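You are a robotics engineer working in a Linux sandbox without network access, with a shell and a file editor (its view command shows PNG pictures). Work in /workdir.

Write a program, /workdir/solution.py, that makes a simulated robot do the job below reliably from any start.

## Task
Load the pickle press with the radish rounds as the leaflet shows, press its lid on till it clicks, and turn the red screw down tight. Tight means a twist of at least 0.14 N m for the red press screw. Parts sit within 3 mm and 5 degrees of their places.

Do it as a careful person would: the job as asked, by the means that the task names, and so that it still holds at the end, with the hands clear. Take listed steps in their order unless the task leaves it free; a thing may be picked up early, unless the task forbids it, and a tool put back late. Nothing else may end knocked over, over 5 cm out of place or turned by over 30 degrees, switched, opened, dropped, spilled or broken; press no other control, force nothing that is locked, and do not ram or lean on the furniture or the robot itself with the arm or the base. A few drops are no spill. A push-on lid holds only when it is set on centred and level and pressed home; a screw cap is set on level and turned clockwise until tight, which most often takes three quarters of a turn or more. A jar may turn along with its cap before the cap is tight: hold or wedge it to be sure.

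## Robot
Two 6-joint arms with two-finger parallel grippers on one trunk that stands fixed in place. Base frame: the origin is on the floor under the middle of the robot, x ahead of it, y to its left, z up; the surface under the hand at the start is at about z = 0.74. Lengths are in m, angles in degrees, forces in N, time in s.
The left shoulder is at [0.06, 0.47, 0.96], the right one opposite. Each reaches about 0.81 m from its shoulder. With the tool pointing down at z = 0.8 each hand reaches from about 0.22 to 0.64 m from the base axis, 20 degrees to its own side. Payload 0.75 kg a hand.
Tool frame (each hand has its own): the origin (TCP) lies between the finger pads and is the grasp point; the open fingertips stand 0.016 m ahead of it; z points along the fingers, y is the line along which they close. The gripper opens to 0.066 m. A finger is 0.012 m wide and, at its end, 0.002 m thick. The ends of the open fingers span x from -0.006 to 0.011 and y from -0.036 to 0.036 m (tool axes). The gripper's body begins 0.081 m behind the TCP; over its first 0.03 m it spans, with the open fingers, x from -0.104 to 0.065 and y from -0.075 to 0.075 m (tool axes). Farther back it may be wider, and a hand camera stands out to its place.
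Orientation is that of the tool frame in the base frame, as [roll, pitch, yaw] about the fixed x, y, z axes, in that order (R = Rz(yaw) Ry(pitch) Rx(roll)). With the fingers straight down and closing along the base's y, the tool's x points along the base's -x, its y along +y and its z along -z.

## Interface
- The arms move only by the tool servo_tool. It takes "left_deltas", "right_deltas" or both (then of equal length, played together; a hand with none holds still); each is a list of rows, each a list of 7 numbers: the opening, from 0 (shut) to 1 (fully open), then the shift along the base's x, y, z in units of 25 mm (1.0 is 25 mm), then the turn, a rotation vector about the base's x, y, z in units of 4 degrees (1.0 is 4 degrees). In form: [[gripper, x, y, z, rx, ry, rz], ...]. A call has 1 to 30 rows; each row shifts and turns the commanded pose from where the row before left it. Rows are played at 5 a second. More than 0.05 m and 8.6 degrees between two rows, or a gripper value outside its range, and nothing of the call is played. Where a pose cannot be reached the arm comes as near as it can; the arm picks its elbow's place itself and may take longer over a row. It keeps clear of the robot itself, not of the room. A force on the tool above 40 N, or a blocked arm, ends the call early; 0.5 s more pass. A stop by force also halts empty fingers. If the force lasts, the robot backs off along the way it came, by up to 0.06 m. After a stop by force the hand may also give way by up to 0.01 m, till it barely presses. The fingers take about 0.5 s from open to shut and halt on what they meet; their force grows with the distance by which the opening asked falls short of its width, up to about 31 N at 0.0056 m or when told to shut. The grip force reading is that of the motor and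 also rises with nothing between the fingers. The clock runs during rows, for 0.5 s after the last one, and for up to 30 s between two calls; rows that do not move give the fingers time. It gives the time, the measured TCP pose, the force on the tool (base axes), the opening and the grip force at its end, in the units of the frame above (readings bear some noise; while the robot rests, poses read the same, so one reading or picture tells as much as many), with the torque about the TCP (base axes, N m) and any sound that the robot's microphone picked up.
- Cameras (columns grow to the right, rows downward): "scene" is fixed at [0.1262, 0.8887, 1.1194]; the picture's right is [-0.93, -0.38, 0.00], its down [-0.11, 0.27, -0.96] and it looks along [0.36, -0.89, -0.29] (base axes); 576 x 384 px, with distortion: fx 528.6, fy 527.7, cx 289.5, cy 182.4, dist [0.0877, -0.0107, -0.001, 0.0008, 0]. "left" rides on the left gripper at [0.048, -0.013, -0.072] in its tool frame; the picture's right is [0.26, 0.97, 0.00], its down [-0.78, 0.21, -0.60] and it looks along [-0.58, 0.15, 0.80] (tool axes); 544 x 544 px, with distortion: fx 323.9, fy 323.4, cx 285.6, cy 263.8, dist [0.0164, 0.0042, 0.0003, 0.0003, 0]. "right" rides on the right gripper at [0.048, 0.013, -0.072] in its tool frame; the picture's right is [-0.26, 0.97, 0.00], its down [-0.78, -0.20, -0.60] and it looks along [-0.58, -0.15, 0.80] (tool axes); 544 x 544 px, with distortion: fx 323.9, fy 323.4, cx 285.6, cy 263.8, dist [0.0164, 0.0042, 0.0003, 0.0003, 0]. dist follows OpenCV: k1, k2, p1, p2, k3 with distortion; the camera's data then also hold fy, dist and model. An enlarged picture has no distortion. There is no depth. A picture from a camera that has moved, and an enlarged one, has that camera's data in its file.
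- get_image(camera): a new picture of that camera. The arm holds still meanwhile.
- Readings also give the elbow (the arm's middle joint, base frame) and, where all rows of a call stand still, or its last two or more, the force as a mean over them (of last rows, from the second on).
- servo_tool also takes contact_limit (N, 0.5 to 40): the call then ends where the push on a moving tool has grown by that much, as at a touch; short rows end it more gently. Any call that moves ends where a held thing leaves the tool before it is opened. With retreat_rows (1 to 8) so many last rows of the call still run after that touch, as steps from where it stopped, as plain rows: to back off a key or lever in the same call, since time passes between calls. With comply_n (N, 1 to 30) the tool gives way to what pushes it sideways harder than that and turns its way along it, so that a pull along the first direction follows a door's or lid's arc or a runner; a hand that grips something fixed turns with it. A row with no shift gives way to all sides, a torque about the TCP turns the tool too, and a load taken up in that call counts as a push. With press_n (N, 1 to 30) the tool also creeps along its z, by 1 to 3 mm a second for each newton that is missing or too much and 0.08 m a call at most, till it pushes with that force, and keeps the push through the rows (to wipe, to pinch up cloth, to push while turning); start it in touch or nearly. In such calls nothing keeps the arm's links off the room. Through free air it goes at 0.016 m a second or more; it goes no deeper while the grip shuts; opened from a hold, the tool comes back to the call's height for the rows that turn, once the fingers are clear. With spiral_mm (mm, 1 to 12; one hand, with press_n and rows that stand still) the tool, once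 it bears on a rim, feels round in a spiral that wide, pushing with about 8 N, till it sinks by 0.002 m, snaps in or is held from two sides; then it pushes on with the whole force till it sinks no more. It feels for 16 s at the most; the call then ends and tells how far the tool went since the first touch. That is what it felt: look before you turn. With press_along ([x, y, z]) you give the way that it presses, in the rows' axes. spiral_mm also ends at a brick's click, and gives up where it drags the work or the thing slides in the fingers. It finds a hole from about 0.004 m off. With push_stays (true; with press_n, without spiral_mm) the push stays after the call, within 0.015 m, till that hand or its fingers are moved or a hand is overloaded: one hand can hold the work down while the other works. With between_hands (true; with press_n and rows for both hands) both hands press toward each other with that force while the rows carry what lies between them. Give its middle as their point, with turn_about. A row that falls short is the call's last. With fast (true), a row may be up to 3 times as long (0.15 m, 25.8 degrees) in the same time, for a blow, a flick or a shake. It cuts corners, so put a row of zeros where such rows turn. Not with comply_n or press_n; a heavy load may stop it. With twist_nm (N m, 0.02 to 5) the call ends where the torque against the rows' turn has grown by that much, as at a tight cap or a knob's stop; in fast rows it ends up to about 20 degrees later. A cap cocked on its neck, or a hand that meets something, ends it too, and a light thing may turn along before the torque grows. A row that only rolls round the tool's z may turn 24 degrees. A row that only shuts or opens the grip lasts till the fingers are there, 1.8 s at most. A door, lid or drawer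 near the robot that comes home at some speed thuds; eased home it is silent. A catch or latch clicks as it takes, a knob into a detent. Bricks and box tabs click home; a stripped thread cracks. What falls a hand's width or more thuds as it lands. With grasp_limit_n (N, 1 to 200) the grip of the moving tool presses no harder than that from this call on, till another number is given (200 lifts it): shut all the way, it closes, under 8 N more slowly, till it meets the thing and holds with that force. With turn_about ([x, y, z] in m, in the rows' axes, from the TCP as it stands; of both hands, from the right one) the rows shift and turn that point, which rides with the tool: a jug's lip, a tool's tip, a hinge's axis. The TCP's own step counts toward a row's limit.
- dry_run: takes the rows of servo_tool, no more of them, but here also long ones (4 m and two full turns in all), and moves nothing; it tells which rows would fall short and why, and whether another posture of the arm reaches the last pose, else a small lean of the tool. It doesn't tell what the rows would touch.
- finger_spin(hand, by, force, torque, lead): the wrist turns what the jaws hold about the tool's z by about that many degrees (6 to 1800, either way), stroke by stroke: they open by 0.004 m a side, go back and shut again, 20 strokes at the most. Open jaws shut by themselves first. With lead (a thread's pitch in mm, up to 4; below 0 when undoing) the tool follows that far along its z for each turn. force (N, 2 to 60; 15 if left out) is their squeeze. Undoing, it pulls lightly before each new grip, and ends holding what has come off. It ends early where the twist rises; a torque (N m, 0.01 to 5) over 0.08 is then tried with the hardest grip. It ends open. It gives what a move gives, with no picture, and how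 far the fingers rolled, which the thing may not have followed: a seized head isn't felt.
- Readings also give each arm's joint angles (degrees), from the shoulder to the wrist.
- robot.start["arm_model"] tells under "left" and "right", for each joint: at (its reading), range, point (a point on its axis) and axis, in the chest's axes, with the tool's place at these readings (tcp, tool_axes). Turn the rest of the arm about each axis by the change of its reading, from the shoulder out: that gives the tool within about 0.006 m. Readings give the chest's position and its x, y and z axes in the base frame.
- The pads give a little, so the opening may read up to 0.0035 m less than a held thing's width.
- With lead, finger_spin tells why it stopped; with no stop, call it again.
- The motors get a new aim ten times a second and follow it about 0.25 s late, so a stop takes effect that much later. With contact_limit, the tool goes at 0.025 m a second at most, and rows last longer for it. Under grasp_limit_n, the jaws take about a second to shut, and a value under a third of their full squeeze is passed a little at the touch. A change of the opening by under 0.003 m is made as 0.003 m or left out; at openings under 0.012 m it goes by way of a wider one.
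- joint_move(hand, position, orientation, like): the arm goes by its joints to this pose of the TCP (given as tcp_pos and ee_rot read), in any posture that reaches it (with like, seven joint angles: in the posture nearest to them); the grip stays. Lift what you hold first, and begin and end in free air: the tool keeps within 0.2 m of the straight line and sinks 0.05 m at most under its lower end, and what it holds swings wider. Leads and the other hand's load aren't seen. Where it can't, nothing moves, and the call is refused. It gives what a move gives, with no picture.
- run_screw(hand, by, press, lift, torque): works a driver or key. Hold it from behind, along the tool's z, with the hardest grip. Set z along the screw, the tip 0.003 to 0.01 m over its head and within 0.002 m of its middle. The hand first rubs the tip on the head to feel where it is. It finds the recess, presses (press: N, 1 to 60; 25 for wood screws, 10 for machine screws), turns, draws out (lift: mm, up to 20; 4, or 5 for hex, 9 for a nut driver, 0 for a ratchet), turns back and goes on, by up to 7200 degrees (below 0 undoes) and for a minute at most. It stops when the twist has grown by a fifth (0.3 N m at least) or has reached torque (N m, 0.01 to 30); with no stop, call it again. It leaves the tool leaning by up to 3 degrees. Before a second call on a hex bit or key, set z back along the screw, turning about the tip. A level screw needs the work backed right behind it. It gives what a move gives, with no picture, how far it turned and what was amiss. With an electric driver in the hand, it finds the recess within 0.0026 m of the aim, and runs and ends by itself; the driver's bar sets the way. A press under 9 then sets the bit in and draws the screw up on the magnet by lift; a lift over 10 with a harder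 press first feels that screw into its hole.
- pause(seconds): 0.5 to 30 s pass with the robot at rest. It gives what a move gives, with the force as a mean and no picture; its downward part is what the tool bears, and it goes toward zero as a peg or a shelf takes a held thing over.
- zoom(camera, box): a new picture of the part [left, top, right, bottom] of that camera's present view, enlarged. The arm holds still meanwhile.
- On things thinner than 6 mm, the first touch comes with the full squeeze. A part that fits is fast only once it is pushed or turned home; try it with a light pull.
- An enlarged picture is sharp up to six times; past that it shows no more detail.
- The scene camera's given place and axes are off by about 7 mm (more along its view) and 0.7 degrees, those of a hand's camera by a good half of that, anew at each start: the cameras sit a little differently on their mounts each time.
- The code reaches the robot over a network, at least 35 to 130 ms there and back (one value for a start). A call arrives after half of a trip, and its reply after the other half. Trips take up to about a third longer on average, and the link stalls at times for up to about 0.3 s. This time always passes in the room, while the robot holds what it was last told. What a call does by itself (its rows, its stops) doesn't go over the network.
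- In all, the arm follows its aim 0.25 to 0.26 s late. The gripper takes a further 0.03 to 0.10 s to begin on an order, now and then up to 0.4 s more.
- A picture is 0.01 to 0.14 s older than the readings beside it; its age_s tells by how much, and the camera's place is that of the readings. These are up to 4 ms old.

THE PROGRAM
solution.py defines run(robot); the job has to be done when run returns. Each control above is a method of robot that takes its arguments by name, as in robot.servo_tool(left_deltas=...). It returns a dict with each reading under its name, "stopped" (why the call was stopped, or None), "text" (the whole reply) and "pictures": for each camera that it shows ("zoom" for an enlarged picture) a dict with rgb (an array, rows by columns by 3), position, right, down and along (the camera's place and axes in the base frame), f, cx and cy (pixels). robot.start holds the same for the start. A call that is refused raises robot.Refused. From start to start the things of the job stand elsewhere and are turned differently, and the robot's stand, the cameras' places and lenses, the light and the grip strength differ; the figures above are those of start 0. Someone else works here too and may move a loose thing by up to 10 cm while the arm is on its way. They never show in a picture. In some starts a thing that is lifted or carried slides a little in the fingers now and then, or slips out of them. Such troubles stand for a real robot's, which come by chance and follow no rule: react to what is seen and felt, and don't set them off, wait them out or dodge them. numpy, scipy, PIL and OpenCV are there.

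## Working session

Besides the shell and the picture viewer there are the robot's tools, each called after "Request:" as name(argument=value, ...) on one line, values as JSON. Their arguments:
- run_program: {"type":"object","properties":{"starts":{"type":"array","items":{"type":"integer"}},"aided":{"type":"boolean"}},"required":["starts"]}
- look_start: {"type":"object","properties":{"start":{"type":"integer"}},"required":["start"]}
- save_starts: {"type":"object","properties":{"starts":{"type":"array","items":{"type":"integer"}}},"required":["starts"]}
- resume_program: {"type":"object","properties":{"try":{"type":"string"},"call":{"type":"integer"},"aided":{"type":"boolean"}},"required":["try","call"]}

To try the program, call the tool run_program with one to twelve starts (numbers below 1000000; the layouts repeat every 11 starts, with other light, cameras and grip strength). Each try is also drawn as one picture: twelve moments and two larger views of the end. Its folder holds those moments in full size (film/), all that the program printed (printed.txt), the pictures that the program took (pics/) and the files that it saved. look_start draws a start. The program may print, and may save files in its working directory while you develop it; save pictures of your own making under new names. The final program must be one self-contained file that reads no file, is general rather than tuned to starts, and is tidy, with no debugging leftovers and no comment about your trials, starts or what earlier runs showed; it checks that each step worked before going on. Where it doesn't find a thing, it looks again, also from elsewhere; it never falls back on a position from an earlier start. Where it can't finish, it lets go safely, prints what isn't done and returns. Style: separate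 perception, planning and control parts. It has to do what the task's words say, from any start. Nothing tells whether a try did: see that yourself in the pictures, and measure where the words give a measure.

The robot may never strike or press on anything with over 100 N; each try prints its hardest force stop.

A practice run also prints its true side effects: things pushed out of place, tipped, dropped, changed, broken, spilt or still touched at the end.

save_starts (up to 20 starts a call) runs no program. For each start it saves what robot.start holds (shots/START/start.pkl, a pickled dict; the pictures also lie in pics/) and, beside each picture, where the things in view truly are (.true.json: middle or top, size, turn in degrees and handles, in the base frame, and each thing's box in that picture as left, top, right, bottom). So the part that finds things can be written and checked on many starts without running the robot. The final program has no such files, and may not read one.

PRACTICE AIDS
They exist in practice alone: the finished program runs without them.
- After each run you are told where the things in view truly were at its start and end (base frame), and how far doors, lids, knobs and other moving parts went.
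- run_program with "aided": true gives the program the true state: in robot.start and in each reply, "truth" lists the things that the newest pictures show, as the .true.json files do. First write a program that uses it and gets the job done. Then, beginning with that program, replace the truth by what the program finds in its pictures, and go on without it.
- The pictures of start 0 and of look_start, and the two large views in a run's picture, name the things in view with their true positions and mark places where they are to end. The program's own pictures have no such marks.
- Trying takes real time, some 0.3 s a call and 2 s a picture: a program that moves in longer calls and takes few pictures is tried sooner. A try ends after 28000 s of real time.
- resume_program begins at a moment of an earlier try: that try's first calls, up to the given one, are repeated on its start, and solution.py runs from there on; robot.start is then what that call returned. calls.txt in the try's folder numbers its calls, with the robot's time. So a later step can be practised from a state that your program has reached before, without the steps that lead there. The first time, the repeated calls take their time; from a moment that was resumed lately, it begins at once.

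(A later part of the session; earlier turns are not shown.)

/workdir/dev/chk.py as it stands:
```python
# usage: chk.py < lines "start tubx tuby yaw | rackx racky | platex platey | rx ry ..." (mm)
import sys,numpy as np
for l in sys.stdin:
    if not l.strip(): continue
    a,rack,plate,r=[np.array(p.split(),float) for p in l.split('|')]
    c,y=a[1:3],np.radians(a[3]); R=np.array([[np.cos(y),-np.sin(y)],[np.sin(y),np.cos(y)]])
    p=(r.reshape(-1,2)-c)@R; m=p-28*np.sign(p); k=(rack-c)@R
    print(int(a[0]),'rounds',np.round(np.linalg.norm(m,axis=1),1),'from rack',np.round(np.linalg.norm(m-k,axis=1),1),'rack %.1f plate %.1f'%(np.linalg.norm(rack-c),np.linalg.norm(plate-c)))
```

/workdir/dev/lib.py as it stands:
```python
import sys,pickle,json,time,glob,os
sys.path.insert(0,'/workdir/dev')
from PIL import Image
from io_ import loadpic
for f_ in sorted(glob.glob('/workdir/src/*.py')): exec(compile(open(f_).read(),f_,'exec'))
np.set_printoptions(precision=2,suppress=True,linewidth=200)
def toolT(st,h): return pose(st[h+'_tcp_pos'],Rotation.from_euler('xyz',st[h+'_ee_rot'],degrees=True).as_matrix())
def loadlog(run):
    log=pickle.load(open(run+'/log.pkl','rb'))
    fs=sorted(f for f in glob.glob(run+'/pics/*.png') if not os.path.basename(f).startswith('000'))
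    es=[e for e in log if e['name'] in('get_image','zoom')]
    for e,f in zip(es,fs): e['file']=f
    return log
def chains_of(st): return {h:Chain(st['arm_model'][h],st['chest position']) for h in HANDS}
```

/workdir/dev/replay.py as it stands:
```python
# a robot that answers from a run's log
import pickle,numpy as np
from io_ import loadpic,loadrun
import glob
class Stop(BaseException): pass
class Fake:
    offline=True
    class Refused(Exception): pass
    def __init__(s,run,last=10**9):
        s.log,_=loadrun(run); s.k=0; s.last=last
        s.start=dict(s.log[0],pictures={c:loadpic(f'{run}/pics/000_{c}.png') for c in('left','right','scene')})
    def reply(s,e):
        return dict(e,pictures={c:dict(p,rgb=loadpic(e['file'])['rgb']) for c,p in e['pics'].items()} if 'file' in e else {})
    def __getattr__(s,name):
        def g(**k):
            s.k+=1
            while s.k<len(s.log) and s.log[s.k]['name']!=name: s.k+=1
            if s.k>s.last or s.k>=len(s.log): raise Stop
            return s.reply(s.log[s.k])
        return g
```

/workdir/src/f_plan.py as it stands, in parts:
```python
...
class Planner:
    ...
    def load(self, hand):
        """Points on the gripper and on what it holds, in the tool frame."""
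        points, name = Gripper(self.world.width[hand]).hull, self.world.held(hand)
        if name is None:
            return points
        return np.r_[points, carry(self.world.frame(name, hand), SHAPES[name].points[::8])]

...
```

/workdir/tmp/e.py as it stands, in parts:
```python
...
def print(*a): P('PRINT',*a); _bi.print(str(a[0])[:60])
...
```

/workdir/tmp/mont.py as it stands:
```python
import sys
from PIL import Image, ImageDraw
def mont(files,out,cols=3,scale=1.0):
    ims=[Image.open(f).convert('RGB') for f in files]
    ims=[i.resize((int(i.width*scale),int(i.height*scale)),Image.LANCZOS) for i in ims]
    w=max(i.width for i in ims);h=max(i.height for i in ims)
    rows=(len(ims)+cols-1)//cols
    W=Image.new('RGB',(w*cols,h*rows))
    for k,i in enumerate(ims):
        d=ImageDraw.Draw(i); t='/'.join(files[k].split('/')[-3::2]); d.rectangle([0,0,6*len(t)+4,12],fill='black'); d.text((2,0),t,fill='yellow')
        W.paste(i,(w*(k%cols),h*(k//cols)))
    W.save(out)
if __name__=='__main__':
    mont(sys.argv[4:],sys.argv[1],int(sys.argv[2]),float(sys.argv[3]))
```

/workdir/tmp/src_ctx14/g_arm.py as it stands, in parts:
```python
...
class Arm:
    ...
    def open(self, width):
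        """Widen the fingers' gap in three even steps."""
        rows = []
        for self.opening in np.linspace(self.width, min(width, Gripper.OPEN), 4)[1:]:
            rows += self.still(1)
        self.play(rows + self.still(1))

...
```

Request:
run_program(starts=[268,269,270,271,272,273,274,275,276,277,278])

```text
start 268: the program ran to its end; ended at 1109 s after 597 calls; force stops 0; side effects: none; picture: runs/069_start268/film.png
truly, at the start (base frame, m): pickle press tub middle [0.453, -0.055, 0.773], turned -90.0 degrees; drain rack middle [0.314, -0.051, 0.753], turned -95.0 degrees; pressure plate middle [0.401, 0.082, 0.751], turned -4.0 degrees; radish round middle [0.281, -0.158, 0.759], turned -94.0 degrees; radish round middle [0.35, -0.162, 0.759], turned -94.0 degrees; radish round middle [0.465, -0.19, 0.759], turned -97.0 degrees; radish round middle [0.613, -0.119, 0.751], turned 125.0 degrees; pickle press lid middle [0.593, 0.125, 0.757], turned 176.0 degrees; red press screw middle [0.622, -0.21, 0.761], turned -108.0 degrees; blue guest cup middle [0.423, -0.28, 0.773], turned -90.0 degrees; tea ball middle [0.353, -0.28, 0.751], turned -90.0 degrees; steel tea infuser middle [0.283, -0.28, 0.762], turned -90.0 degrees; wooden saucer middle [0.523, -0.28, 0.746], turned -90.0 degrees; radish dish middle [0.384, -0.164, 0.744], turned -94.0 degrees; pink napkin middle [0.367, -0.48, 0.746], its own corners [[0.253, -0.389, 0.744], [0.266, -0.633, 0.753], [0.369, -0.406, 0.745], [0.502, -0.374, 0.744]], 66% lying open; screw holder middle [0.565, 0.02, 0.755], turned -90.0 degrees
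truly, at the end (base frame, m): pickle press tub middle [0.461, -0.054, 0.773], turned -93.0 degrees; drain rack middle [0.462, -0.053, 0.756], turned -93.0 degrees; pressure plate middle [0.462, -0.056, 0.783], turned -2.0 degrees; radish round middle [0.436, -0.025, 0.761], turned -97.0 degrees; radish round middle [0.491, -0.029, 0.761], turned 167.0 degrees; pickle press lid middle [0.461, -0.054, 0.816], turned 177.0 degrees; red press screw middle [0.461, -0.054, 0.823], turned 56.0 degrees; pink napkin middle [0.367, -0.48, 0.746], its own corners [[0.253, -0.389, 0.744], [0.266, -0.633, 0.753], [0.369, -0.406, 0.745], [0.502, -0.374, 0.744]], 66% lying open; tea ball middle [0.353, -0.28, 0.751], turned -90.0 degrees; blue guest cup middle [0.423, -0.28, 0.773], turned -90.0 degrees; radish dish middle [0.384, -0.164, 0.744], turned -94.0 degrees; wooden saucer middle [0.523, -0.28, 0.746], turned -90.0 degrees; blue cup lid middle [0.62, -0.31, 0.755], turned -90.0 degrees
the rack is not where it was; trying again
The press is loaded, its lid has clicked and the screw is tight.

start 269: the program ran to its end; ended at 1220 s after 612 calls; force stops 0; side effects: none; picture: runs/069_start269/film.png
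truly, at the start (base frame, m): pickle press tub middle [0.453, -0.055, 0.773], turned -90.0 degrees; drain rack middle [0.312, -0.057, 0.753], turned -80.0 degrees; pressure plate middle [0.297, 0.082, 0.751], turned -99.0 degrees; radish round middle [0.317, -0.179, 0.759], turned 179.0 degrees; radish round middle [0.383, -0.182, 0.759], turned -9.0 degrees; radish round middle [0.56, -0.09, 0.751], turned 122.0 degrees; radish round middle [0.582, -0.16, 0.751], turned 82.0 degrees; pickle press lid middle [0.442, 0.088, 0.757], turned -92.0 degrees; red press screw middle [0.558, -0.029, 0.761], turned -121.0 degrees; screw holder middle [0.565, 0.02, 0.755], turned -90.0 degrees; steel tea infuser middle [0.283, -0.28, 0.762], turned -90.0 degrees; radish dish middle [0.378, -0.178, 0.744], turned -84.0 degrees; tea ball middle [0.353, -0.28, 0.751], turned -90.0 degrees; blue guest cup middle [0.423, -0.28, 0.773], turned -90.0 degrees; wooden saucer middle [0.523, -0.28, 0.746], turned -90.0 degrees; pink napkin middle [0.367, -0.48, 0.746], its own corners [[0.253, -0.389, 0.744], [0.266, -0.633, 0.753], [0.369, -0.406, 0.745], [0.502, -0.374, 0.744]], 66% lying open
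truly, at the end (base frame, m): pickle press tub middle [0.457, -0.049, 0.773], turned -94.0 degrees; drain rack middle [0.457, -0.049, 0.756], turned -94.0 degrees; pressure plate middle [0.457, -0.05, 0.783], turned 175.0 degrees; radish round middle [0.431, -0.019, 0.761], turned -9.0 degrees; radish round middle [0.488, -0.024, 0.761], turned 129.0 degrees; pickle press lid middle [0.457, -0.049, 0.816], turned 176.0 degrees; red press screw middle [0.457, -0.049, 0.823], turned 56.0 degrees; steel tea infuser middle [0.283, -0.28, 0.762], turned -90.0 degrees; pink napkin middle [0.367, -0.48, 0.746], its own corners [[0.253, -0.389, 0.744], [0.266, -0.633, 0.753], [0.369, -0.406, 0.745], [0.502, -0.374, 0.744]], 66% lying open; tea ball middle [0.353, -0.28, 0.751], turned -90.0 degrees; blue guest cup middle [0.423, -0.28, 0.773], turned -90.0 degrees; radish dish middle [0.378, -0.178, 0.744], turned -84.0 degrees; wooden saucer middle [0.523, -0.28, 0.746], turned -90.0 degrees; blue cup lid middle [0.62, -0.31, 0.755], turned -90.0 degrees
the fingers couldn't close on the screw; trying again
the right arm was stopped: right hand out of reach, approached as far as the arm can; trying again
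The press is loaded, its lid has clicked and the screw is tight.

start 270: the program ran to its end; ended at 1094 s after 540 calls; force stops 3, the hardest at 40 N; side effects: none; picture: runs/069_start270/film.png
truly, at the start (base frame, m): pickle press tub middle [0.44, -0.047, 0.773], turned -91.0 degrees; drain rack middle [0.29, -0.039, 0.753], turned -90.0 degrees; pressure plate middle [0.313, 0.108, 0.751], turned -88.0 degrees; radish round middle [0.3, -0.215, 0.758], turned -3.0 degrees; radish round middle [0.354, -0.146, 0.757], turned 4.0 degrees; radish round middle [0.614, -0.054, 0.751], turned 176.0 degrees; radish round middle [0.606, -0.171, 0.751], turned -25.0 degrees; pickle press lid middle [0.453, 0.113, 0.757], turned -87.0 degrees; red press screw middle [0.423, -0.169, 0.769], turned -101.0 degrees; screw holder middle [0.565, 0.02, 0.755], turned -90.0 degrees; steel tea infuser middle [0.283, -0.28, 0.762], turned -90.0 degrees; radish dish middle [0.39, -0.177, 0.744], turned -86.0 degrees; tea ball middle [0.353, -0.28, 0.751], turned -90.0 degrees; blue guest cup middle [0.423, -0.28, 0.773], turned -90.0 degrees; wooden saucer middle [0.523, -0.28, 0.746], turned -90.0 degrees
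truly, at the end (base frame, m): pickle press tub middle [0.437, -0.051, 0.773], turned -93.0 degrees; drain rack middle [0.438, -0.051, 0.756], turned -93.0 degrees; pressure plate middle [0.437, -0.051, 0.783], turned 177.0 degrees; radish round middle [0.412, -0.022, 0.761], turned -108.0 degrees; radish round middle [0.466, -0.024, 0.761], turned -71.0 degrees; radish round middle [0.408, -0.077, 0.761], turned -73.0 degrees; pickle press lid middle [0.437, -0.051, 0.816], turned 177.0 degrees; red press screw middle [0.437, -0.051, 0.823], turned 177.0 degrees; steel tea infuser middle [0.283, -0.28, 0.762], turned -90.0 degrees; pink napkin middle [0.367, -0.48, 0.746], its own corners [[0.253, -0.389, 0.744], [0.267, -0.633, 0.753], [0.369, -0.406, 0.745], [0.502, -0.374, 0.744]], 66% lying open; tea ball middle [0.353, -0.28, 0.751], turned -90.0 degrees; blue guest cup middle [0.423, -0.28, 0.773], turned -90.0 degrees; radish dish middle [0.39, -0.177, 0.744], turned -86.0 degrees; wooden saucer middle [0.523, -0.28, 0.746], turned -90.0 degrees; blue cup lid middle [0.62, -0.31, 0.755], turned -90.0 degrees
the rack is not between the fingers; trying again
the right arm was stopped: stopped in row 13 (right hand): the force on the tool passed its limit at 40 N (the readings are from after the stop); the commanded pose is now the measured one; trying again
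the right arm was stopped: stopped in row 5 (right hand): the force on the tool passed its limit at 40 N (the readings are from after the stop); the commanded pose is now the measured one; trying again
the right arm was stopped: stopped in row 3 (right hand): the force on the tool passed its limit at 40 N (the readings are from after the stop); the commanded pose is now the measured one; trying again
The press is loaded, its lid has clicked and the screw is tight.

start 271: the program ran to its end; ended at 989 s after 516 calls; force stops 0; side effects: none; picture: runs/069_start271/film.png
truly, at the start (base frame, m): pickle press tub middle [0.49, -0.1, 0.773], turned -6.0 degrees; drain rack middle [0.349, -0.101, 0.753], turned 11.0 degrees; pressure plate middle [0.37, 0.044, 0.751], turned -92.0 degrees; radish round middle [0.352, -0.22, 0.759], turned -94.0 degrees; radish round middle [0.421, -0.225, 0.759], turned -94.0 degrees; radish round middle [0.676, -0.217, 0.751], turned 157.0 degrees; radish round middle [0.558, -0.22, 0.759], turned -1.0 degrees; pickle press lid middle [0.5, 0.053, 0.757], turned -89.0 degrees; red press screw middle [0.645, -0.137, 0.761], turned -4.0 degrees; steel tea infuser middle [0.333, -0.33, 0.762], turned -90.0 degrees; tea ball middle [0.403, -0.33, 0.751], turned -90.0 degrees; radish dish middle [0.455, -0.228, 0.744], turned -94.0 degrees; blue guest cup middle [0.473, -0.33, 0.773], turned -90.0 degrees; wooden saucer middle [0.573, -0.33, 0.746], turned -90.0 degrees; screw holder middle [0.615, -0.03, 0.755], turned -90.0 degrees; pink napkin middle [0.417, -0.53, 0.746], its own corners [[0.303, -0.439, 0.744], [0.316, -0.683, 0.753], [0.419, -0.456, 0.745], [0.552, -0.424, 0.744]], 66% lying open
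truly, at the end (base frame, m): pickle press tub middle [0.491, -0.098, 0.773], turned -7.0 degrees; drain rack middle [0.49, -0.097, 0.756], turned -7.0 degrees; pressure plate middle [0.49, -0.099, 0.783], turned 173.0 degrees; radish round middle [0.515, -0.129, 0.761], turned -17.0 degrees; radish round middle [0.458, -0.122, 0.761], turned -2.0 degrees; pickle press lid middle [0.491, -0.098, 0.816], turned -7.0 degrees; red press screw middle [0.491, -0.098, 0.823], turned 53.0 degrees; steel tea infuser middle [0.333, -0.33, 0.762], turned -90.0 degrees; tea ball middle [0.403, -0.33, 0.751], turned -90.0 degrees; pink napkin middle [0.417, -0.53, 0.746], its own corners [[0.303, -0.439, 0.744], [0.316, -0.683, 0.753], [0.419, -0.456, 0.745], [0.552, -0.424, 0.744]], 66% lying open; blue guest cup middle [0.473, -0.33, 0.773], turned -90.0 degrees; radish dish middle [0.455, -0.228, 0.744], turned -94.0 degrees; wooden saucer middle [0.573, -0.33, 0.746], turned -90.0 degrees
The press is loaded, its lid has clicked and the screw is tight.

start 272: the program ran to its end; ended at 1046 s after 529 calls; force stops 0; side effects: none; picture: runs/069_start272/film.png
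truly, at the start (base frame, m): pickle press tub middle [0.461, 0.049, 0.773], turned -90.0 degrees; drain rack middle [0.295, 0.044, 0.753], turned -83.0 degrees; pressure plate middle [0.313, 0.212, 0.751], turned -91.0 degrees; radish round middle [0.288, -0.072, 0.759], turned 30.0 degrees; radish round middle [0.462, -0.094, 0.759], turned 118.0 degrees; radish round middle [0.631, 0.167, 0.751], turned 95.0 degrees; radish round middle [0.551, -0.09, 0.759], turned -164.0 degrees; pickle press lid middle [0.445, 0.214, 0.757], turned -92.0 degrees; red press screw middle [0.634, 0.083, 0.761], turned -145.0 degrees; steel tea infuser middle [0.283, -0.18, 0.762], turned -90.0 degrees; tea ball middle [0.353, -0.18, 0.751], turned -90.0 degrees; blue guest cup middle [0.423, -0.18, 0.773], turned -90.0 degrees; radish dish middle [0.423, -0.072, 0.744], turned -95.0 degrees; screw holder middle [0.565, 0.12, 0.755], turned -90.0 degrees; wooden saucer middle [0.523, -0.18, 0.746], turned -90.0 degrees; pink napkin middle [0.367, -0.38, 0.746], its own corners [[0.253, -0.289, 0.744], [0.266, -0.533, 0.753], [0.369, -0.306, 0.745], [0.502, -0.274, 0.744]], 66% lying open
truly, at the end (base frame, m): pickle press tub middle [0.462, 0.052, 0.773], turned -92.0 degrees; drain rack middle [0.463, 0.05, 0.756], turned -92.0 degrees; pressure plate middle [0.462, 0.051, 0.783], turned -2.0 degrees; radish round middle [0.433, 0.023, 0.761], turned -4.0 degrees; radish round middle [0.488, 0.023, 0.761], turned 87.0 degrees; pickle press lid middle [0.462, 0.052, 0.816], turned -91.0 degrees; red press screw middle [0.462, 0.052, 0.823], turned 119.0 degrees; pink napkin middle [0.367, -0.38, 0.746], its own corners [[0.253, -0.289, 0.744], [0.266, -0.533, 0.753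], [0.369, -0.306, 0.745], [0.502, -0.274, 0.744]], 66% lying open; steel tea infuser middle [0.283, -0.18, 0.762], turned -90.0 degrees; tea ball middle [0.353, -0.18, 0.751], turned -90.0 degrees; blue guest cup middle [0.423, -0.18, 0.773], turned -90.0 degrees; wooden saucer middle [0.523, -0.18, 0.746], turned -90.0 degrees
The press is loaded, its lid has clicked and the screw is tight.

start 273: the program ran to its end; ended at 1037 s after 558 calls; force stops 0; side effects: none; picture: runs/069_start273/film.png
truly, at the start (base frame, m): pickle press tub middle [0.454, 0.149, 0.773], turned -90.0 degrees; drain rack middle [0.305, 0.178, 0.753], turned -85.0 degrees; pressure plate middle [0.294, 0.315, 0.751], turned -96.0 degrees; radish round middle [0.308, 0.049, 0.759], turned 173.0 degrees; radish round middle [0.382, -0.003, 0.756], turned 103.0 degrees; radish round middle [0.626, 0.146, 0.751], turned -80.0 degrees; radish round middle [0.602, 0.052, 0.751], turned -97.0 degrees; pickle press lid middle [0.448, 0.297, 0.757], turned -94.0 degrees; red press screw middle [0.506, 0.034, 0.769], turned 161.0 degrees; steel tea infuser middle [0.283, -0.08, 0.762], turned -90.0 degrees; tea ball middle [0.353, -0.08, 0.751], turned -90.0 degrees; blue guest cup middle [0.423, -0.08, 0.773], turned -90.0 degrees; radish dish middle [0.401, 0.032, 0.744], turned -92.0 degrees; wooden saucer middle [0.523, -0.08, 0.746], turned -90.0 degrees; screw holder middle [0.565, 0.22, 0.755], turned -90.0 degrees; pink napkin middle [0.367, -0.28, 0.746], its own corners [[0.253, -0.189, 0.744], [0.266, -0.433, 0.753], [0.369, -0.206, 0.745], [0.502, -0.174, 0.744]], 66% lying open
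truly, at the end (base frame, m): pickle press tub middle [0.453, 0.15, 0.773], turned -91.0 degrees; drain rack middle [0.453, 0.15, 0.756], turned -91.0 degrees; pressure plate middle [0.453, 0.149, 0.783], turned -91.0 degrees; radish round middle [0.426, 0.179, 0.761], turned 171.0 degrees; radish round middle [0.424, 0.123, 0.761], turned 41.0 degrees; radish round middle [0.479, 0.122, 0.761], turned -90.0 degrees; pickle press lid middle [0.453, 0.15, 0.816], turned -91.0 degrees; red press screw middle [0.453, 0.15, 0.823], turned -16.0 degrees; pink napkin middle [0.367, -0.28, 0.746], its own corners [[0.253, -0.189, 0.744], [0.266, -0.433, 0.753], [0.369, -0.206, 0.745], [0.502, -0.174, 0.744]], 66% lying open; steel tea infuser middle [0.283, -0.08, 0.762], turned -90.0 degrees; tea ball middle [0.353, -0.08, 0.751], turned -90.0 degrees; screw holder middle [0.565, 0.22, 0.755], turned -90.0 degrees; blue guest cup middle [0.423, -0.08, 0.773], turned -90.0 degrees
The press is loaded, its lid has clicked and the screw is tight.

start 274: the program ran to its end; ended at 1071 s after 561 calls; force stops 0; side effects: none; picture: runs/069_start274/film.png
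truly, at the start (base frame, m): pickle press tub middle [0.453, 0.095, 0.773], turned -90.0 degrees; drain rack middle [0.303, 0.104, 0.753], turned -92.0 degrees; pressure plate middle [0.285, 0.246, 0.751], turned 162.0 degrees; radish round middle [0.287, -0.057, 0.758], turned 60.0 degrees; radish round middle [0.361, -0.025, 0.759], turned -90.0 degrees; radish round middle [0.614, 0.081, 0.751], turned -164.0 degrees; radish round middle [0.545, -0.036, 0.755], turned 153.0 degrees; pickle press lid middle [0.454, 0.246, 0.757], turned -85.0 degrees; red press screw middle [0.595, 0.273, 0.761], turned 59.0 degrees; steel tea infuser middle [0.283, -0.13, 0.762], turned -90.0 degrees; tea ball middle [0.353, -0.13, 0.751], turned -90.0 degrees; blue guest cup middle [0.423, -0.13, 0.773], turned -90.0 degrees; radish dish middle [0.395, -0.025, 0.744], turned -90.0 degrees; wooden saucer middle [0.523, -0.13, 0.746], turned -90.0 degrees; pink napkin middle [0.367, -0.33, 0.746], its own corners [[0.253, -0.239, 0.744], [0.266, -0.483, 0.753], [0.369, -0.256, 0.745], [0.502, -0.224, 0.744]], 66% lying open; blue cup lid middle [0.62, -0.16, 0.755], turned -90.0 degrees
truly, at the end (base frame, m): pickle press tub middle [0.452, 0.097, 0.773], turned -91.0 degrees; drain rack middle [0.452, 0.096, 0.756], turned -91.0 degrees; pressure plate middle [0.452, 0.097, 0.783], turned 89.0 degrees; radish round middle [0.426, 0.124, 0.761], turned 38.0 degrees; radish round middle [0.48, 0.123, 0.761], turned -108.0 degrees; pickle press lid middle [0.452, 0.097, 0.816], turned -91.0 degrees; red press screw middle [0.452, 0.097, 0.823], turned -1.0 degrees; pink napkin middle [0.367, -0.33, 0.746], its own corners [[0.253, -0.239, 0.744], [0.266, -0.483, 0.753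], [0.369, -0.256, 0.745], [0.502, -0.224, 0.744]], 66% lying open; steel tea infuser middle [0.283, -0.13, 0.762], turned -90.0 degrees; tea ball middle [0.353, -0.13, 0.751], turned -90.0 degrees; blue guest cup middle [0.423, -0.13, 0.773], turned -90.0 degrees
the screw is not where it was; trying again
The press is loaded, its lid has clicked and the screw is tight.

start 275: the program ran to its end; ended at 1292 s after 658 calls; force stops 0; side effects: none; picture: runs/069_start275/film.png
truly, at the start (base frame, m): pickle press tub middle [0.442, 0.082, 0.773], turned -90.0 degrees; drain rack middle [0.31, 0.095, 0.753], turned -88.0 degrees; pressure plate middle [0.314, 0.222, 0.751], turned -88.0 degrees; radish round middle [0.35, -0.068, 0.755], turned -105.0 degrees; radish round middle [0.576, 0.023, 0.751], turned 79.0 degrees; radish round middle [0.408, -0.05, 0.759], turned -90.0 degrees; radish round middle [0.58, -0.048, 0.751], turned 79.0 degrees; pickle press lid middle [0.455, 0.261, 0.757], turned -86.0 degrees; red press screw middle [0.598, 0.239, 0.761], turned 84.0 degrees; steel tea infuser middle [0.283, -0.13, 0.762], turned -90.0 degrees; tea ball middle [0.353, -0.13, 0.751], turned -90.0 degrees; blue guest cup middle [0.423, -0.13, 0.773], turned -90.0 degrees; radish dish middle [0.395, -0.025, 0.744], turned -90.0 degrees; screw holder middle [0.565, 0.17, 0.755], turned -90.0 degrees; wooden saucer middle [0.523, -0.13, 0.746], turned -90.0 degrees; pink napkin middle [0.367, -0.33, 0.746], its own corners [[0.253, -0.239, 0.744], [0.266, -0.483, 0.753], [0.369, -0.256, 0.745], [0.502, -0.224, 0.744]], 66% lying open
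truly, at the end (base frame, m): pickle press tub middle [0.437, 0.084, 0.773], turned -94.0 degrees; drain rack middle [0.438, 0.084, 0.756], turned -94.0 degrees; pressure plate middle [0.437, 0.084, 0.783], turned -94.0 degrees; radish round middle [0.463, 0.055, 0.761], turned -47.0 degrees; radish round middle [0.408, 0.057, 0.761], turned 80.0 degrees; radish round middle [0.412, 0.114, 0.761], turned -161.0 degrees; pickle press lid middle [0.437, 0.084, 0.816], turned -94.0 degrees; red press screw middle [0.437, 0.084, 0.823], turned -19.0 degrees; pink napkin middle [0.367, -0.33, 0.746], its own corners [[0.253, -0.239, 0.744], [0.266, -0.483, 0.753], [0.369, -0.256, 0.745], [0.502, -0.224, 0.744]], 66% lying open; steel tea infuser middle [0.283, -0.13, 0.762], turned -90.0 degrees; tea ball middle [0.353, -0.13, 0.751], turned -90.0 degrees; blue guest cup middle [0.423, -0.13, 0.773], turned -90.0 degrees
the radish 1 slipped out of the fingers; trying again
the radish 1 is not between the fingers; trying again
The press is loaded, its lid has clicked and the screw is tight.

start 276: the program ran to its end; ended at 1087 s after 519 calls; force stops 0; side effects: none; picture: runs/069_start276/film.png
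truly, at the start (base frame, m): pickle press tub middle [0.446, -0.045, 0.773], turned -94.0 degrees; drain rack middle [0.291, -0.038, 0.753], turned -94.0 degrees; pressure plate middle [0.29, 0.115, 0.751], turned -91.0 degrees; radish round middle [0.269, -0.178, 0.757], turned -29.0 degrees; radish round middle [0.377, -0.164, 0.759], turned -92.0 degrees; radish round middle [0.479, -0.181, 0.759], turned 114.0 degrees; radish round middle [0.56, -0.192, 0.755], turned -51.0 degrees; pickle press lid middle [0.45, 0.113, 0.757], turned -79.0 degrees; red press screw middle [0.609, -0.101, 0.761], turned 30.0 degrees; blue guest cup middle [0.423, -0.28, 0.773], turned -90.0 degrees; tea ball middle [0.353, -0.28, 0.751], turned -90.0 degrees; wooden saucer middle [0.523, -0.28, 0.746], turned -90.0 degrees; steel tea infuser middle [0.283, -0.28, 0.762], turned -90.0 degrees; screw holder middle [0.565, 0.02, 0.755], turned -90.0 degrees; radish dish middle [0.412, -0.165, 0.744], turned -92.0 degrees; blue cup lid middle [0.62, -0.31, 0.755], turned -90.0 degrees
truly, at the end (base frame, m): pickle press tub middle [0.442, -0.049, 0.773], turned -97.0 degrees; drain rack middle [0.443, -0.048, 0.756], turned -97.0 degrees; pressure plate middle [0.442, -0.05, 0.783], turned -97.0 degrees; radish round middle [0.467, -0.08, 0.761], turned 129.0 degrees; radish round middle [0.411, -0.073, 0.761], turned 149.0 degrees; pickle press lid middle [0.442, -0.049, 0.816], turned -7.0 degrees; red press screw middle [0.442, -0.049, 0.823], turned -7.0 degrees; steel tea infuser middle [0.283, -0.28, 0.762], turned -90.0 degrees; pink napkin middle [0.367, -0.48, 0.746], its own corners [[0.253, -0.389, 0.744], [0.266, -0.633, 0.753], [0.369, -0.406, 0.745], [0.502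, -0.374, 0.744]], 66% lying open; tea ball middle [0.353, -0.28, 0.751], turned -90.0 degrees; blue guest cup middle [0.423, -0.28, 0.773], turned -90.0 degrees; radish dish middle [0.412, -0.165, 0.744], turned -92.0 degrees; wooden saucer middle [0.523, -0.28, 0.746], turned -90.0 degrees
the plate slipped out of the fingers; trying again
The press is loaded, its lid has clicked and the screw is tight.

start 277: the program ran to its end; ended at 1093 s after 593 calls; force stops 0; side effects: none; picture: runs/069_start277/film.png
truly, at the start (base frame, m): pickle press tub middle [0.454, -0.046, 0.773], turned -84.0 degrees; drain rack middle [0.29, -0.053, 0.753], turned -90.0 degrees; pressure plate middle [0.303, 0.091, 0.751], turned 165.0 degrees; radish round middle [0.288, -0.162, 0.759], turned -91.0 degrees; radish round middle [0.358, -0.181, 0.759], turned -21.0 degrees; radish round middle [0.426, -0.164, 0.759], turned -91.0 degrees; radish round middle [0.606, -0.184, 0.751], turned 175.0 degrees; pickle press lid middle [0.458, 0.105, 0.757], turned -96.0 degrees; red press screw middle [0.611, -0.1, 0.761], turned -22.0 degrees; steel tea infuser middle [0.283, -0.28, 0.762], turned -90.0 degrees; tea ball middle [0.353, -0.28, 0.751], turned -90.0 degrees; blue guest cup middle [0.423, -0.28, 0.773], turned -90.0 degrees; screw holder middle [0.565, 0.02, 0.755], turned -90.0 degrees; radish dish middle [0.392, -0.164, 0.744], turned -91.0 degrees; wooden saucer middle [0.523, -0.28, 0.746], turned -90.0 degrees; pink napkin middle [0.367, -0.48, 0.746], its own corners [[0.253, -0.389, 0.744], [0.266, -0.633, 0.753], [0.369, -0.406, 0.745], [0.502, -0.374, 0.744]], 66% lying open
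truly, at the end (base frame, m): pickle press tub middle [0.447, -0.046, 0.773], turned -89.0 degrees; drain rack middle [0.448, -0.046, 0.756], turned -89.0 degrees; pressure plate middle [0.448, -0.047, 0.783], turned 91.0 degrees; radish round middle [0.42, -0.019, 0.761], turned -90.0 degrees; radish round middle [0.419, -0.074, 0.761], turned -22.0 degrees; radish round middle [0.474, -0.019, 0.761], turned -174.0 degrees; pickle press lid middle [0.447, -0.046, 0.816], turned -179.0 degrees; red press screw middle [0.447, -0.046, 0.823], turned 46.0 degrees; steel tea infuser middle [0.283, -0.28, 0.762], turned -90.0 degrees; pink napkin middle [0.367, -0.48, 0.746], its own corners [[0.253, -0.389, 0.744], [0.266, -0.633, 0.753], [0.369, -0.406, 0.745], [0.502, -0.374, 0.744]], 66% lying open; tea ball middle [0.353, -0.28, 0.751], turned -90.0 degrees; blue guest cup middle [0.423, -0.28, 0.773], turned -90.0 degrees; radish dish middle [0.392, -0.164, 0.744], turned -91.0 degrees; wooden saucer middle [0.523, -0.28, 0.746], turned -90.0 degrees; blue cup lid middle [0.62, -0.31, 0.755], turned -90.0 degrees
The press is loaded, its lid has clicked and the screw is tight.

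start 278: the program ran to its end; ended at 1179 s after 619 calls; force stops 0; side effects: none; picture: runs/069_start278/film.png
truly, at the start (base frame, m): pickle press tub middle [0.449, 0.043, 0.773], turned -88.0 degrees; drain rack middle [0.298, 0.035, 0.753], turned -81.0 degrees; pressure plate middle [0.304, 0.199, 0.751], turned 167.0 degrees; radish round middle [0.273, -0.114, 0.757], turned 139.0 degrees; radish round middle [0.367, -0.078, 0.759], turned -88.0 degrees; radish round middle [0.529, -0.056, 0.759], turned 107.0 degrees; radish round middle [0.608, 0.203, 0.751], turned -8.0 degrees; pickle press lid middle [0.453, 0.193, 0.757], turned -90.0 degrees; red press screw middle [0.638, 0.069, 0.761], turned -177.0 degrees; radish dish middle [0.401, -0.077, 0.744], turned -88.0 degrees; steel tea infuser middle [0.283, -0.18, 0.762], turned -90.0 degrees; blue guest cup middle [0.423, -0.18, 0.773], turned -90.0 degrees; tea ball middle [0.353, -0.18, 0.751], turned -90.0 degrees; wooden saucer middle [0.523, -0.18, 0.746], turned -90.0 degrees; screw holder middle [0.565, 0.12, 0.755], turned -90.0 degrees; blue cup lid middle [0.62, -0.21, 0.755], turned -90.0 degrees
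truly, at the end (base frame, m): pickle press tub middle [0.442, 0.048, 0.773], turned -91.0 degrees; drain rack middle [0.443, 0.047, 0.756], turned -91.0 degrees; pressure plate middle [0.442, 0.048, 0.783], turned 89.0 degrees; radish round middle [0.47, 0.075, 0.761], turned -116.0 degrees; radish round middle [0.416, 0.077, 0.761], turned 55.0 degrees; radish round middle [0.415, 0.021, 0.761], turned 24.0 degrees; pickle press lid middle [0.442, 0.048, 0.816], turned -91.0 degrees; red press screw middle [0.442, 0.048, 0.823], turned 58.0 degrees; pink napkin middle [0.367, -0.38, 0.746], its own corners [[0.253, -0.289, 0.744], [0.266, -0.533, 0.753], [0.369, -0.306, 0.745], [0.502, -0.274, 0.744]], 66% lying open; steel tea infuser middle [0.283, -0.18, 0.762], turned -90.0 degrees; tea ball middle [0.353, -0.18, 0.751], turned -90.0 degrees; blue guest cup middle [0.423, -0.18, 0.773], turned -90.0 degrees; wooden saucer middle [0.523, -0.18, 0.746], turned -90.0 degrees
the rack is not between the fingers; trying again
The press is loaded, its lid has clicked and the screw is tight.
```

```bash
cd /workdir; python3 dev/chk.py <<'E'
268 461 -54 -93 | 462 -53 | 462 -56 | 436 -25 491 -29
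269 457 -49 -94 | 457 -49 | 457 -50 | 431 -19 488 -24
270 437 -51 -93 | 438 -51 | 437 -51 | 412 -22 466 -24 408 -77
271 491 -98 -7 | 490 -97 | 490 -99 | 515 -129 458 -122
272 462 52 -92 | 463 50 | 462 51 | 433 23 488 23
273 453 150 -91 | 453 150 | 453 149 | 426 179 424 123 479 122
274 452 97 -91 | 452 96 | 452 97 | 426 124 480 123
275 437 84 -94 | 438 84 | 437 84 | 463 55 408 57 412 114
276 442 -49 -97 | 443 -48 | 442 -50 | 467 -80 411 -73
277 447 -46 -89 | 448 -46 | 448 -47 | 420 -19 419 -74 474 -19
278 442 48 -91 | 443 47 | 442 48 | 470 75 416 77 415 21
E
ls runs/069_start270 runs/069_start270/pics | head -40; sed -n 18,50p runs/069_start270/calls.txt | cut -c1-220
```

```text
268 rounds [1.6 1.6] from rack [1.5 2.5] rack 1.4 plate 2.2
269 rounds [0.1 1.5] from rack [0.1 1.5] rack 0.0 plate 1.0
270 rounds [1.6 0.7 0.7] from rack [0.7 1.5 0.8] rack 1.0 plate 0.0
271 rounds [0.4 1.8] from rack [1. 1.] rack 1.4 plate 1.4
272 rounds [2. 1.] from rack [1.  2.8] rack 2.2 plate 1.0
273 rounds [0.7 0.7 1.6] from rack [0.7 0.7 1.6] rack 0.0 plate 1.0
274 rounds [2.1 1.6] from rack [1.6 0.7] rack 1.0 plate 0.0
275 rounds [0.9 1.4 1. ] from rack [1.3 1.  0.1] rack 1.0 plate 0.0
276 rounds [0.7 0.4] from rack [0.9 1. ] rack 1.4 plate 1.0
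277 rounds [1.6 0.7 1.6] from rack [0.7 1.6 2.1] rack 1.0 plate 1.4
278 rounds [0.7 1.6 1.6] from rack [1.6 1.6 1.6] rack 1.4 plate 0.0
runs/069_start270:
calls.txt
film
film.png
pics
printed.txt
solution.py

runs/069_start270/pics:
000_left.json
000_left.png
000_right.json
000_right.png
000_scene.json
000_scene.png
002_left.json
002_left.png
006_right.json
006_right.png
010_left.json
010_left.png
013_left.json
013_left.png
016_left.json
016_left.png
019_right.json
019_right.png
023_right.json
023_right.png
026_right.json
026_right.png
029_right.json
029_right.png
031_right.json
031_right.png
037_right.json
037_right.png
040_right.json
040_right.png
042_right.json
18 51.7 s servo_tool
19 51.7 s get_image
20 61.9 s servo_tool
21 61.9 s get_image
22 65.3 s servo_tool
23 65.3 s get_image
24 67.5 s servo_tool
25 71.2 s servo_tool
26 74.0 s servo_tool
27 74.1 s get_image
28 99.0 s servo_tool
29 99.0 s get_image
30 102.4 s servo_tool
31 102.4 s get_image
32 104.2 s servo_tool
33 105.5 s servo_tool
34 108.5 s servo_tool
35 108.5 s get_image
36 112.0 s servo_tool
37 112.0 s get_image
38 117.6 s servo_tool
39 117.7 s zoom
40 117.8 s zoom
41 120.1 s servo_tool
42 120.1 s zoom
43 120.3 s get_image
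44 123.0 s servo_tool
45 126.8 s servo_tool
46 132.3 s servo_tool
47 132.4 s get_image
48 134.2 s servo_tool
49 138.0 s servo_tool
50 143.5 s servo_tool
```

```bash
cd /workdir && cat runs/069_start270/printed.txt | cut -c1-200; grep -v "servo_tool$\|get_image$\|zoom$" runs/069_start270/calls.txt | head; cat dev/pics.py dev/again.py; ls runs/069_start270/film
```

```text
the rack is not between the fingers; trying again
the right arm was stopped: stopped in row 13 (right hand): the force on the tool passed its limit at 40 N (the readings are from after the stop); the commanded pose is now the measured one; trying aga
the right arm was stopped: stopped in row 5 (right hand): the force on the tool passed its limit at 40 N (the readings are from after the stop); the commanded pose is now the measured one; trying agai
the right arm was stopped: stopped in row 3 (right hand): the force on the tool passed its limit at 40 N (the readings are from after the stop); the commanded pose is now the measured one; trying agai
The press is loaded, its lid has clicked and the screw is tight.
# usage: pics.py run call call ... -> tmp/m.png
exec(open('/workdir/dev/lib.py').read())
log=loadlog('runs/'+sys.argv[1]); fs=[log[int(c)]['file'] for c in sys.argv[2:]]
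os.system(f'python3 tmp/mont.py tmp/m.png {min(len(fs),4)} 0.9 '+' '.join(fs))
# usage: replay.py run_folder first last -> solution.py that replays those calls and saves the truth
import sys,pickle,zlib,base64
log=pickle.load(open(sys.argv[1]+'/log.pkl','rb')); a,b=map(int,sys.argv[2:4])
calls=[(e['n'],e['name'],e['args']) for e in log[a+1:b+1]]
open('/workdir/solution.py','w').write(f'''import pickle,zlib,base64
def run(robot):
    out=[({a},robot.start.get("truth"))]
    for n,name,k in pickle.loads(zlib.decompress(base64.b64decode({base64.b64encode(zlib.compress(pickle.dumps(calls))).decode()!r}))):
        r=getattr(robot,name)(**k); out.append((n,r.get("truth")))
    pickle.dump(out,open("truth.pkl","wb"))
''')
00_0s.png
01_45s.png
02_74s.png
03_134s.png
04_196s.png
05_252s.png
06_361s.png
07_449s.png
08_630s.png
09_871s.png
10_971s.png
11_1094s.png
```

View /workdir/runs/069_start270/film.png

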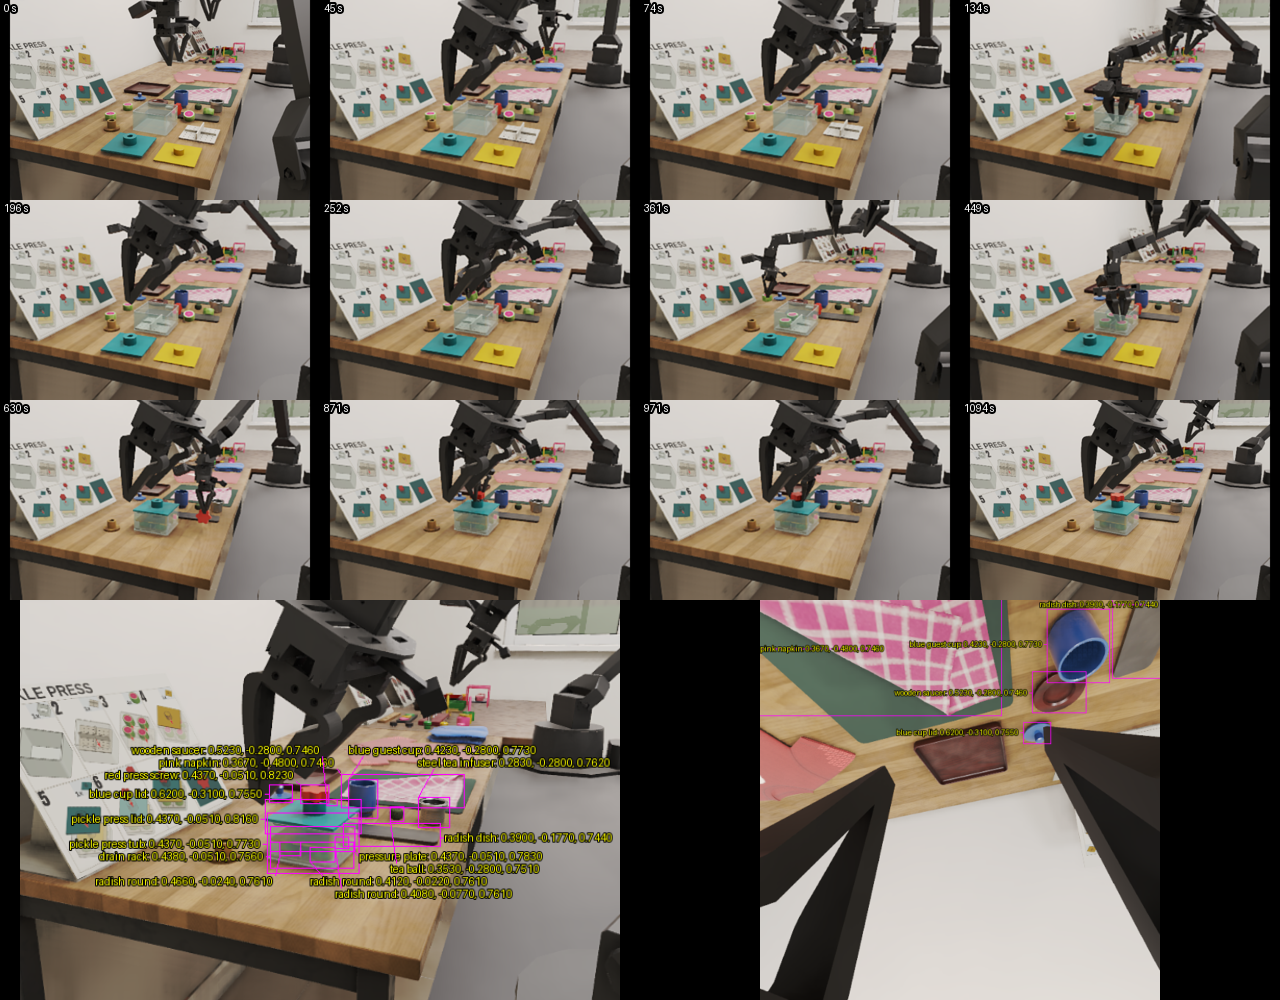

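```bash
cd /workdir && python3 - <<'E'
import json,glob,numpy as np
calls=[l.split() for l in open('runs/069_start270/calls.txt') if l[0].isdigit()]
t={int(c[0]):float(c[1]) for c in calls}
row=[]
for f in sorted(glob.glob('runs/069_start270/pics/*.json')):
    d=json.load(open(f)); n=int(f.split('/')[-1][:3])
    if n>18 and n<330 and 'right' in f: row.append('%d:%s'%(n,','.join('%d'%round(1000*x) for x in d['position'])))
print('  '.join(row)); print(d.keys())
E
```

```text
19:191,-158,1082  23:313,-40,1085  26:417,-153,1085  29:274,-83,892  31:273,-87,849  37:193,-91,1054  40:266,-116,892  42:268,-117,849  47:268,-116,881  50:417,-103,942  57:417,-102,917  62:423,-96,846  69:363,-76,976  70:363,-76,976  73:546,-98,865  79:445,-112,1018  83:625,-68,921  85:628,-69,870  94:530,-242,999  97:528,-51,855  99:533,-46,825  105:370,36,945  107:553,-115,856  110:553,-114,815  114:554,-114,849  117:395,-22,888  121:396,-21,836  123:398,-20,816  130:361,-76,977  131:361,-76,977  133:420,-58,912  138:420,-58,864  140:420,-59,864  142:419,-59,863  144:418,-61,863  146:416,-62,863  151:365,-76,976  152:365,-76,976  154:316,-157,898  156:316,-157,856  160:317,-155,886  163:417,-42,928  165:418,-39,884  167:419,-39,860  177:363,-75,974  178:363,-75,974  180:550,-193,880  182:546,-194,838  187:549,-193,875  189:359,-21,914  191:358,-22,866  193:359,-21,845  198:363,-77,978  199:363,-77,978  201:287,-270,893  203:286,-271,850  207:284,-272,883  210:398,-39,948  212:398,-34,900  214:397,-35,878  223:364,-76,974  224:364,-76,974  226:406,-5,925  230:407,-5,877  232:407,-5,877  234:408,-4,876  236:408,-3,876  238:408,-2,876  240:408,-1,876  242:408,0,876  245:407,-2,876  247:407,-1,876  249:408,-1,877  251:407,-2,876  253:409,0,876  255:409,0,876  257:409,1,876  261:364,-77,973  262:364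,-77,973  264:362,-77,977  265:362,-77,977  269:291,46,876  271:292,45,832  275:291,45,862  277:368,-31,928  285:369,-30,905  289:374,-25,858  295:364,-76,979  296:364,-76,979  328:399,-77,934
dict_keys(['position', 'right', 'down', 'along', 'f', 'cx', 'cy', 'fy', 'dist', 'model', 'age_s'])
```

```bash
cd /workdir && P=runs/069_start270/pics; ls $P/0[7-9]*.png $P/10*.png | xargs -n1 basename | tr '\n' ' '; sed -n 71,110p runs/069_start270/calls.txt | tr '\n' ';'; python3 tmp/mont.py tmp/m.png 4 0.7 $P/073_right.png $P/079_right.png $P/083_right.png $P/085_right.png $P/094_right.png $P/097_right.png $P/099_right.png $P/105_right.png
```

```text
070_right.png 073_right.png 079_right.png 083_right.png 085_right.png 094_right.png 097_right.png 099_right.png 105_right.png 107_right.png 71 199.8 s servo_tool;72 199.8 s get_image;73 212.4 s servo_tool;74 212.4 s get_image;75 215.7 s servo_tool;76 215.8 s get_image;77 217.0 s servo_tool;78 218.3 s servo_tool;79 222.1 s servo_tool;80 225.3 s servo_tool;81 225.3 s get_image;82 235.9 s servo_tool;83 236.0 s get_image;84 239.1 s servo_tool;85 239.1 s get_image;86 240.5 s servo_tool;87 242.9 s servo_tool;88 245.9 s servo_tool;89 245.9 s get_image;90 251.9 s servo_tool;91 252.0 s get_image;92 256.7 s servo_tool;93 256.7 s zoom;94 260.1 s servo_tool;95 260.2 s get_image;96 263.3 s servo_tool;97 263.5 s get_image;98 265.0 s servo_tool;99 266.4 s servo_tool;100 267.7 s servo_tool;101 271.5 s servo_tool;102 276.3 s servo_tool;103 276.3 s get_image;104 276.6 s get_image;105 280.2 s servo_tool;106 280.3 s get_image;107 283.7 s servo_tool;108 285.2 s servo_tool;109 286.8 s servo_tool;110 286.8 s get_image;
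```

View /workdir/tmp/m.png

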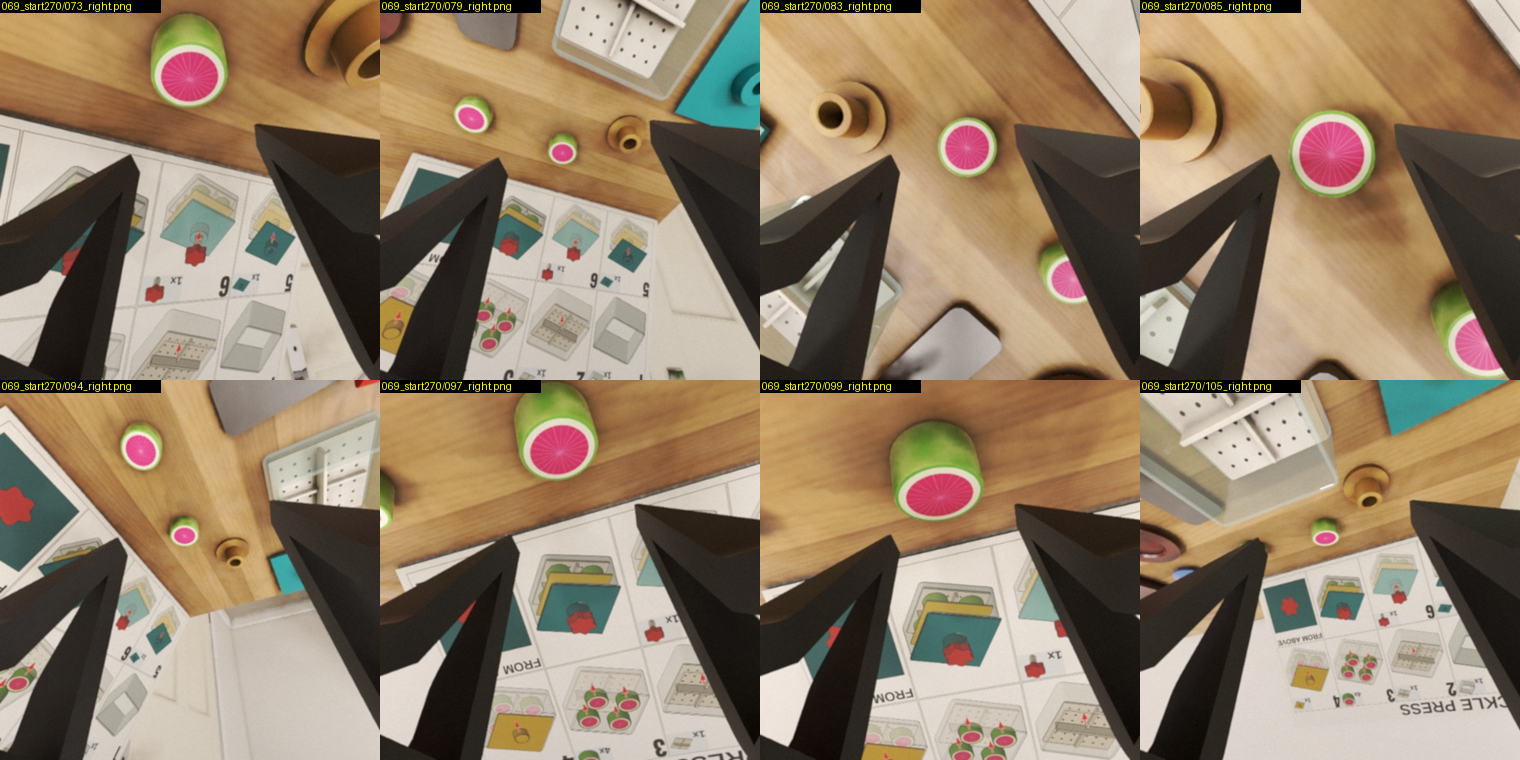

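```bash
cd /workdir && python3 - <<'E'
import glob
calls=[l.split() for l in open('runs/069_start270/calls.txt') if l[0].isdigit()]
pc=[c for c in calls if c[3] in('get_image','zoom')]
ps=[f.split('/')[-1] for f in sorted(glob.glob('runs/069_start270/pics/*.png')) if '/000_' not in f]
print(len(pc),len(ps))
print(' '.join(f'{p[:-4]}={c[0]}' for p,c in zip(ps,pc) if 60<int(p[:3])<120))
E
sed -n 48,72p runs/069_start270/calls.txt | tr '\n' ';'; head -3 runs/069_start270/calls.txt
```

```text
160 160
062_right=47 069_right=52 070_right=53 073_right=55 079_right=60 083_right=63 085_right=65 094_right=72 097_right=74 099_right=76 105_right=81 107_right=83 110_right=85 114_right=89 117_right=91 119_zoom=93
48 134.2 s servo_tool;49 138.0 s servo_tool;50 143.5 s servo_tool;51 146.6 s servo_tool;52 146.7 s get_image;53 147.0 s get_image;54 152.3 s servo_tool;55 152.3 s get_image;56 155.8 s servo_tool;57 157.2 s servo_tool;58 161.0 s servo_tool;59 163.8 s servo_tool;60 163.8 s get_image;61 175.1 s servo_tool;62 177.2 s servo_tool;63 177.3 s get_image;64 181.0 s servo_tool;65 181.0 s get_image;66 182.8 s servo_tool;67 184.3 s servo_tool;68 185.6 s servo_tool;69 189.4 s servo_tool;70 196.0 s servo_tool;71 199.8 s servo_tool;72 199.8 s get_image;1 4.8 s servo_tool
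2 4.8 s get_image
3 7.5 s servo_tool
```

```bash
cd /workdir && cat > solution.py <<'E'
def run(robot):
    s=robot.start
    with open("info.txt","w") as f:
        f.write(s["text"]+"\n")
        f.write(repr({k:v for k,v in s.items() if k not in("pictures","text")})+"\n")
        f.write(robot.pause(seconds=1)["text"])
E
```

```text
(no output)
```

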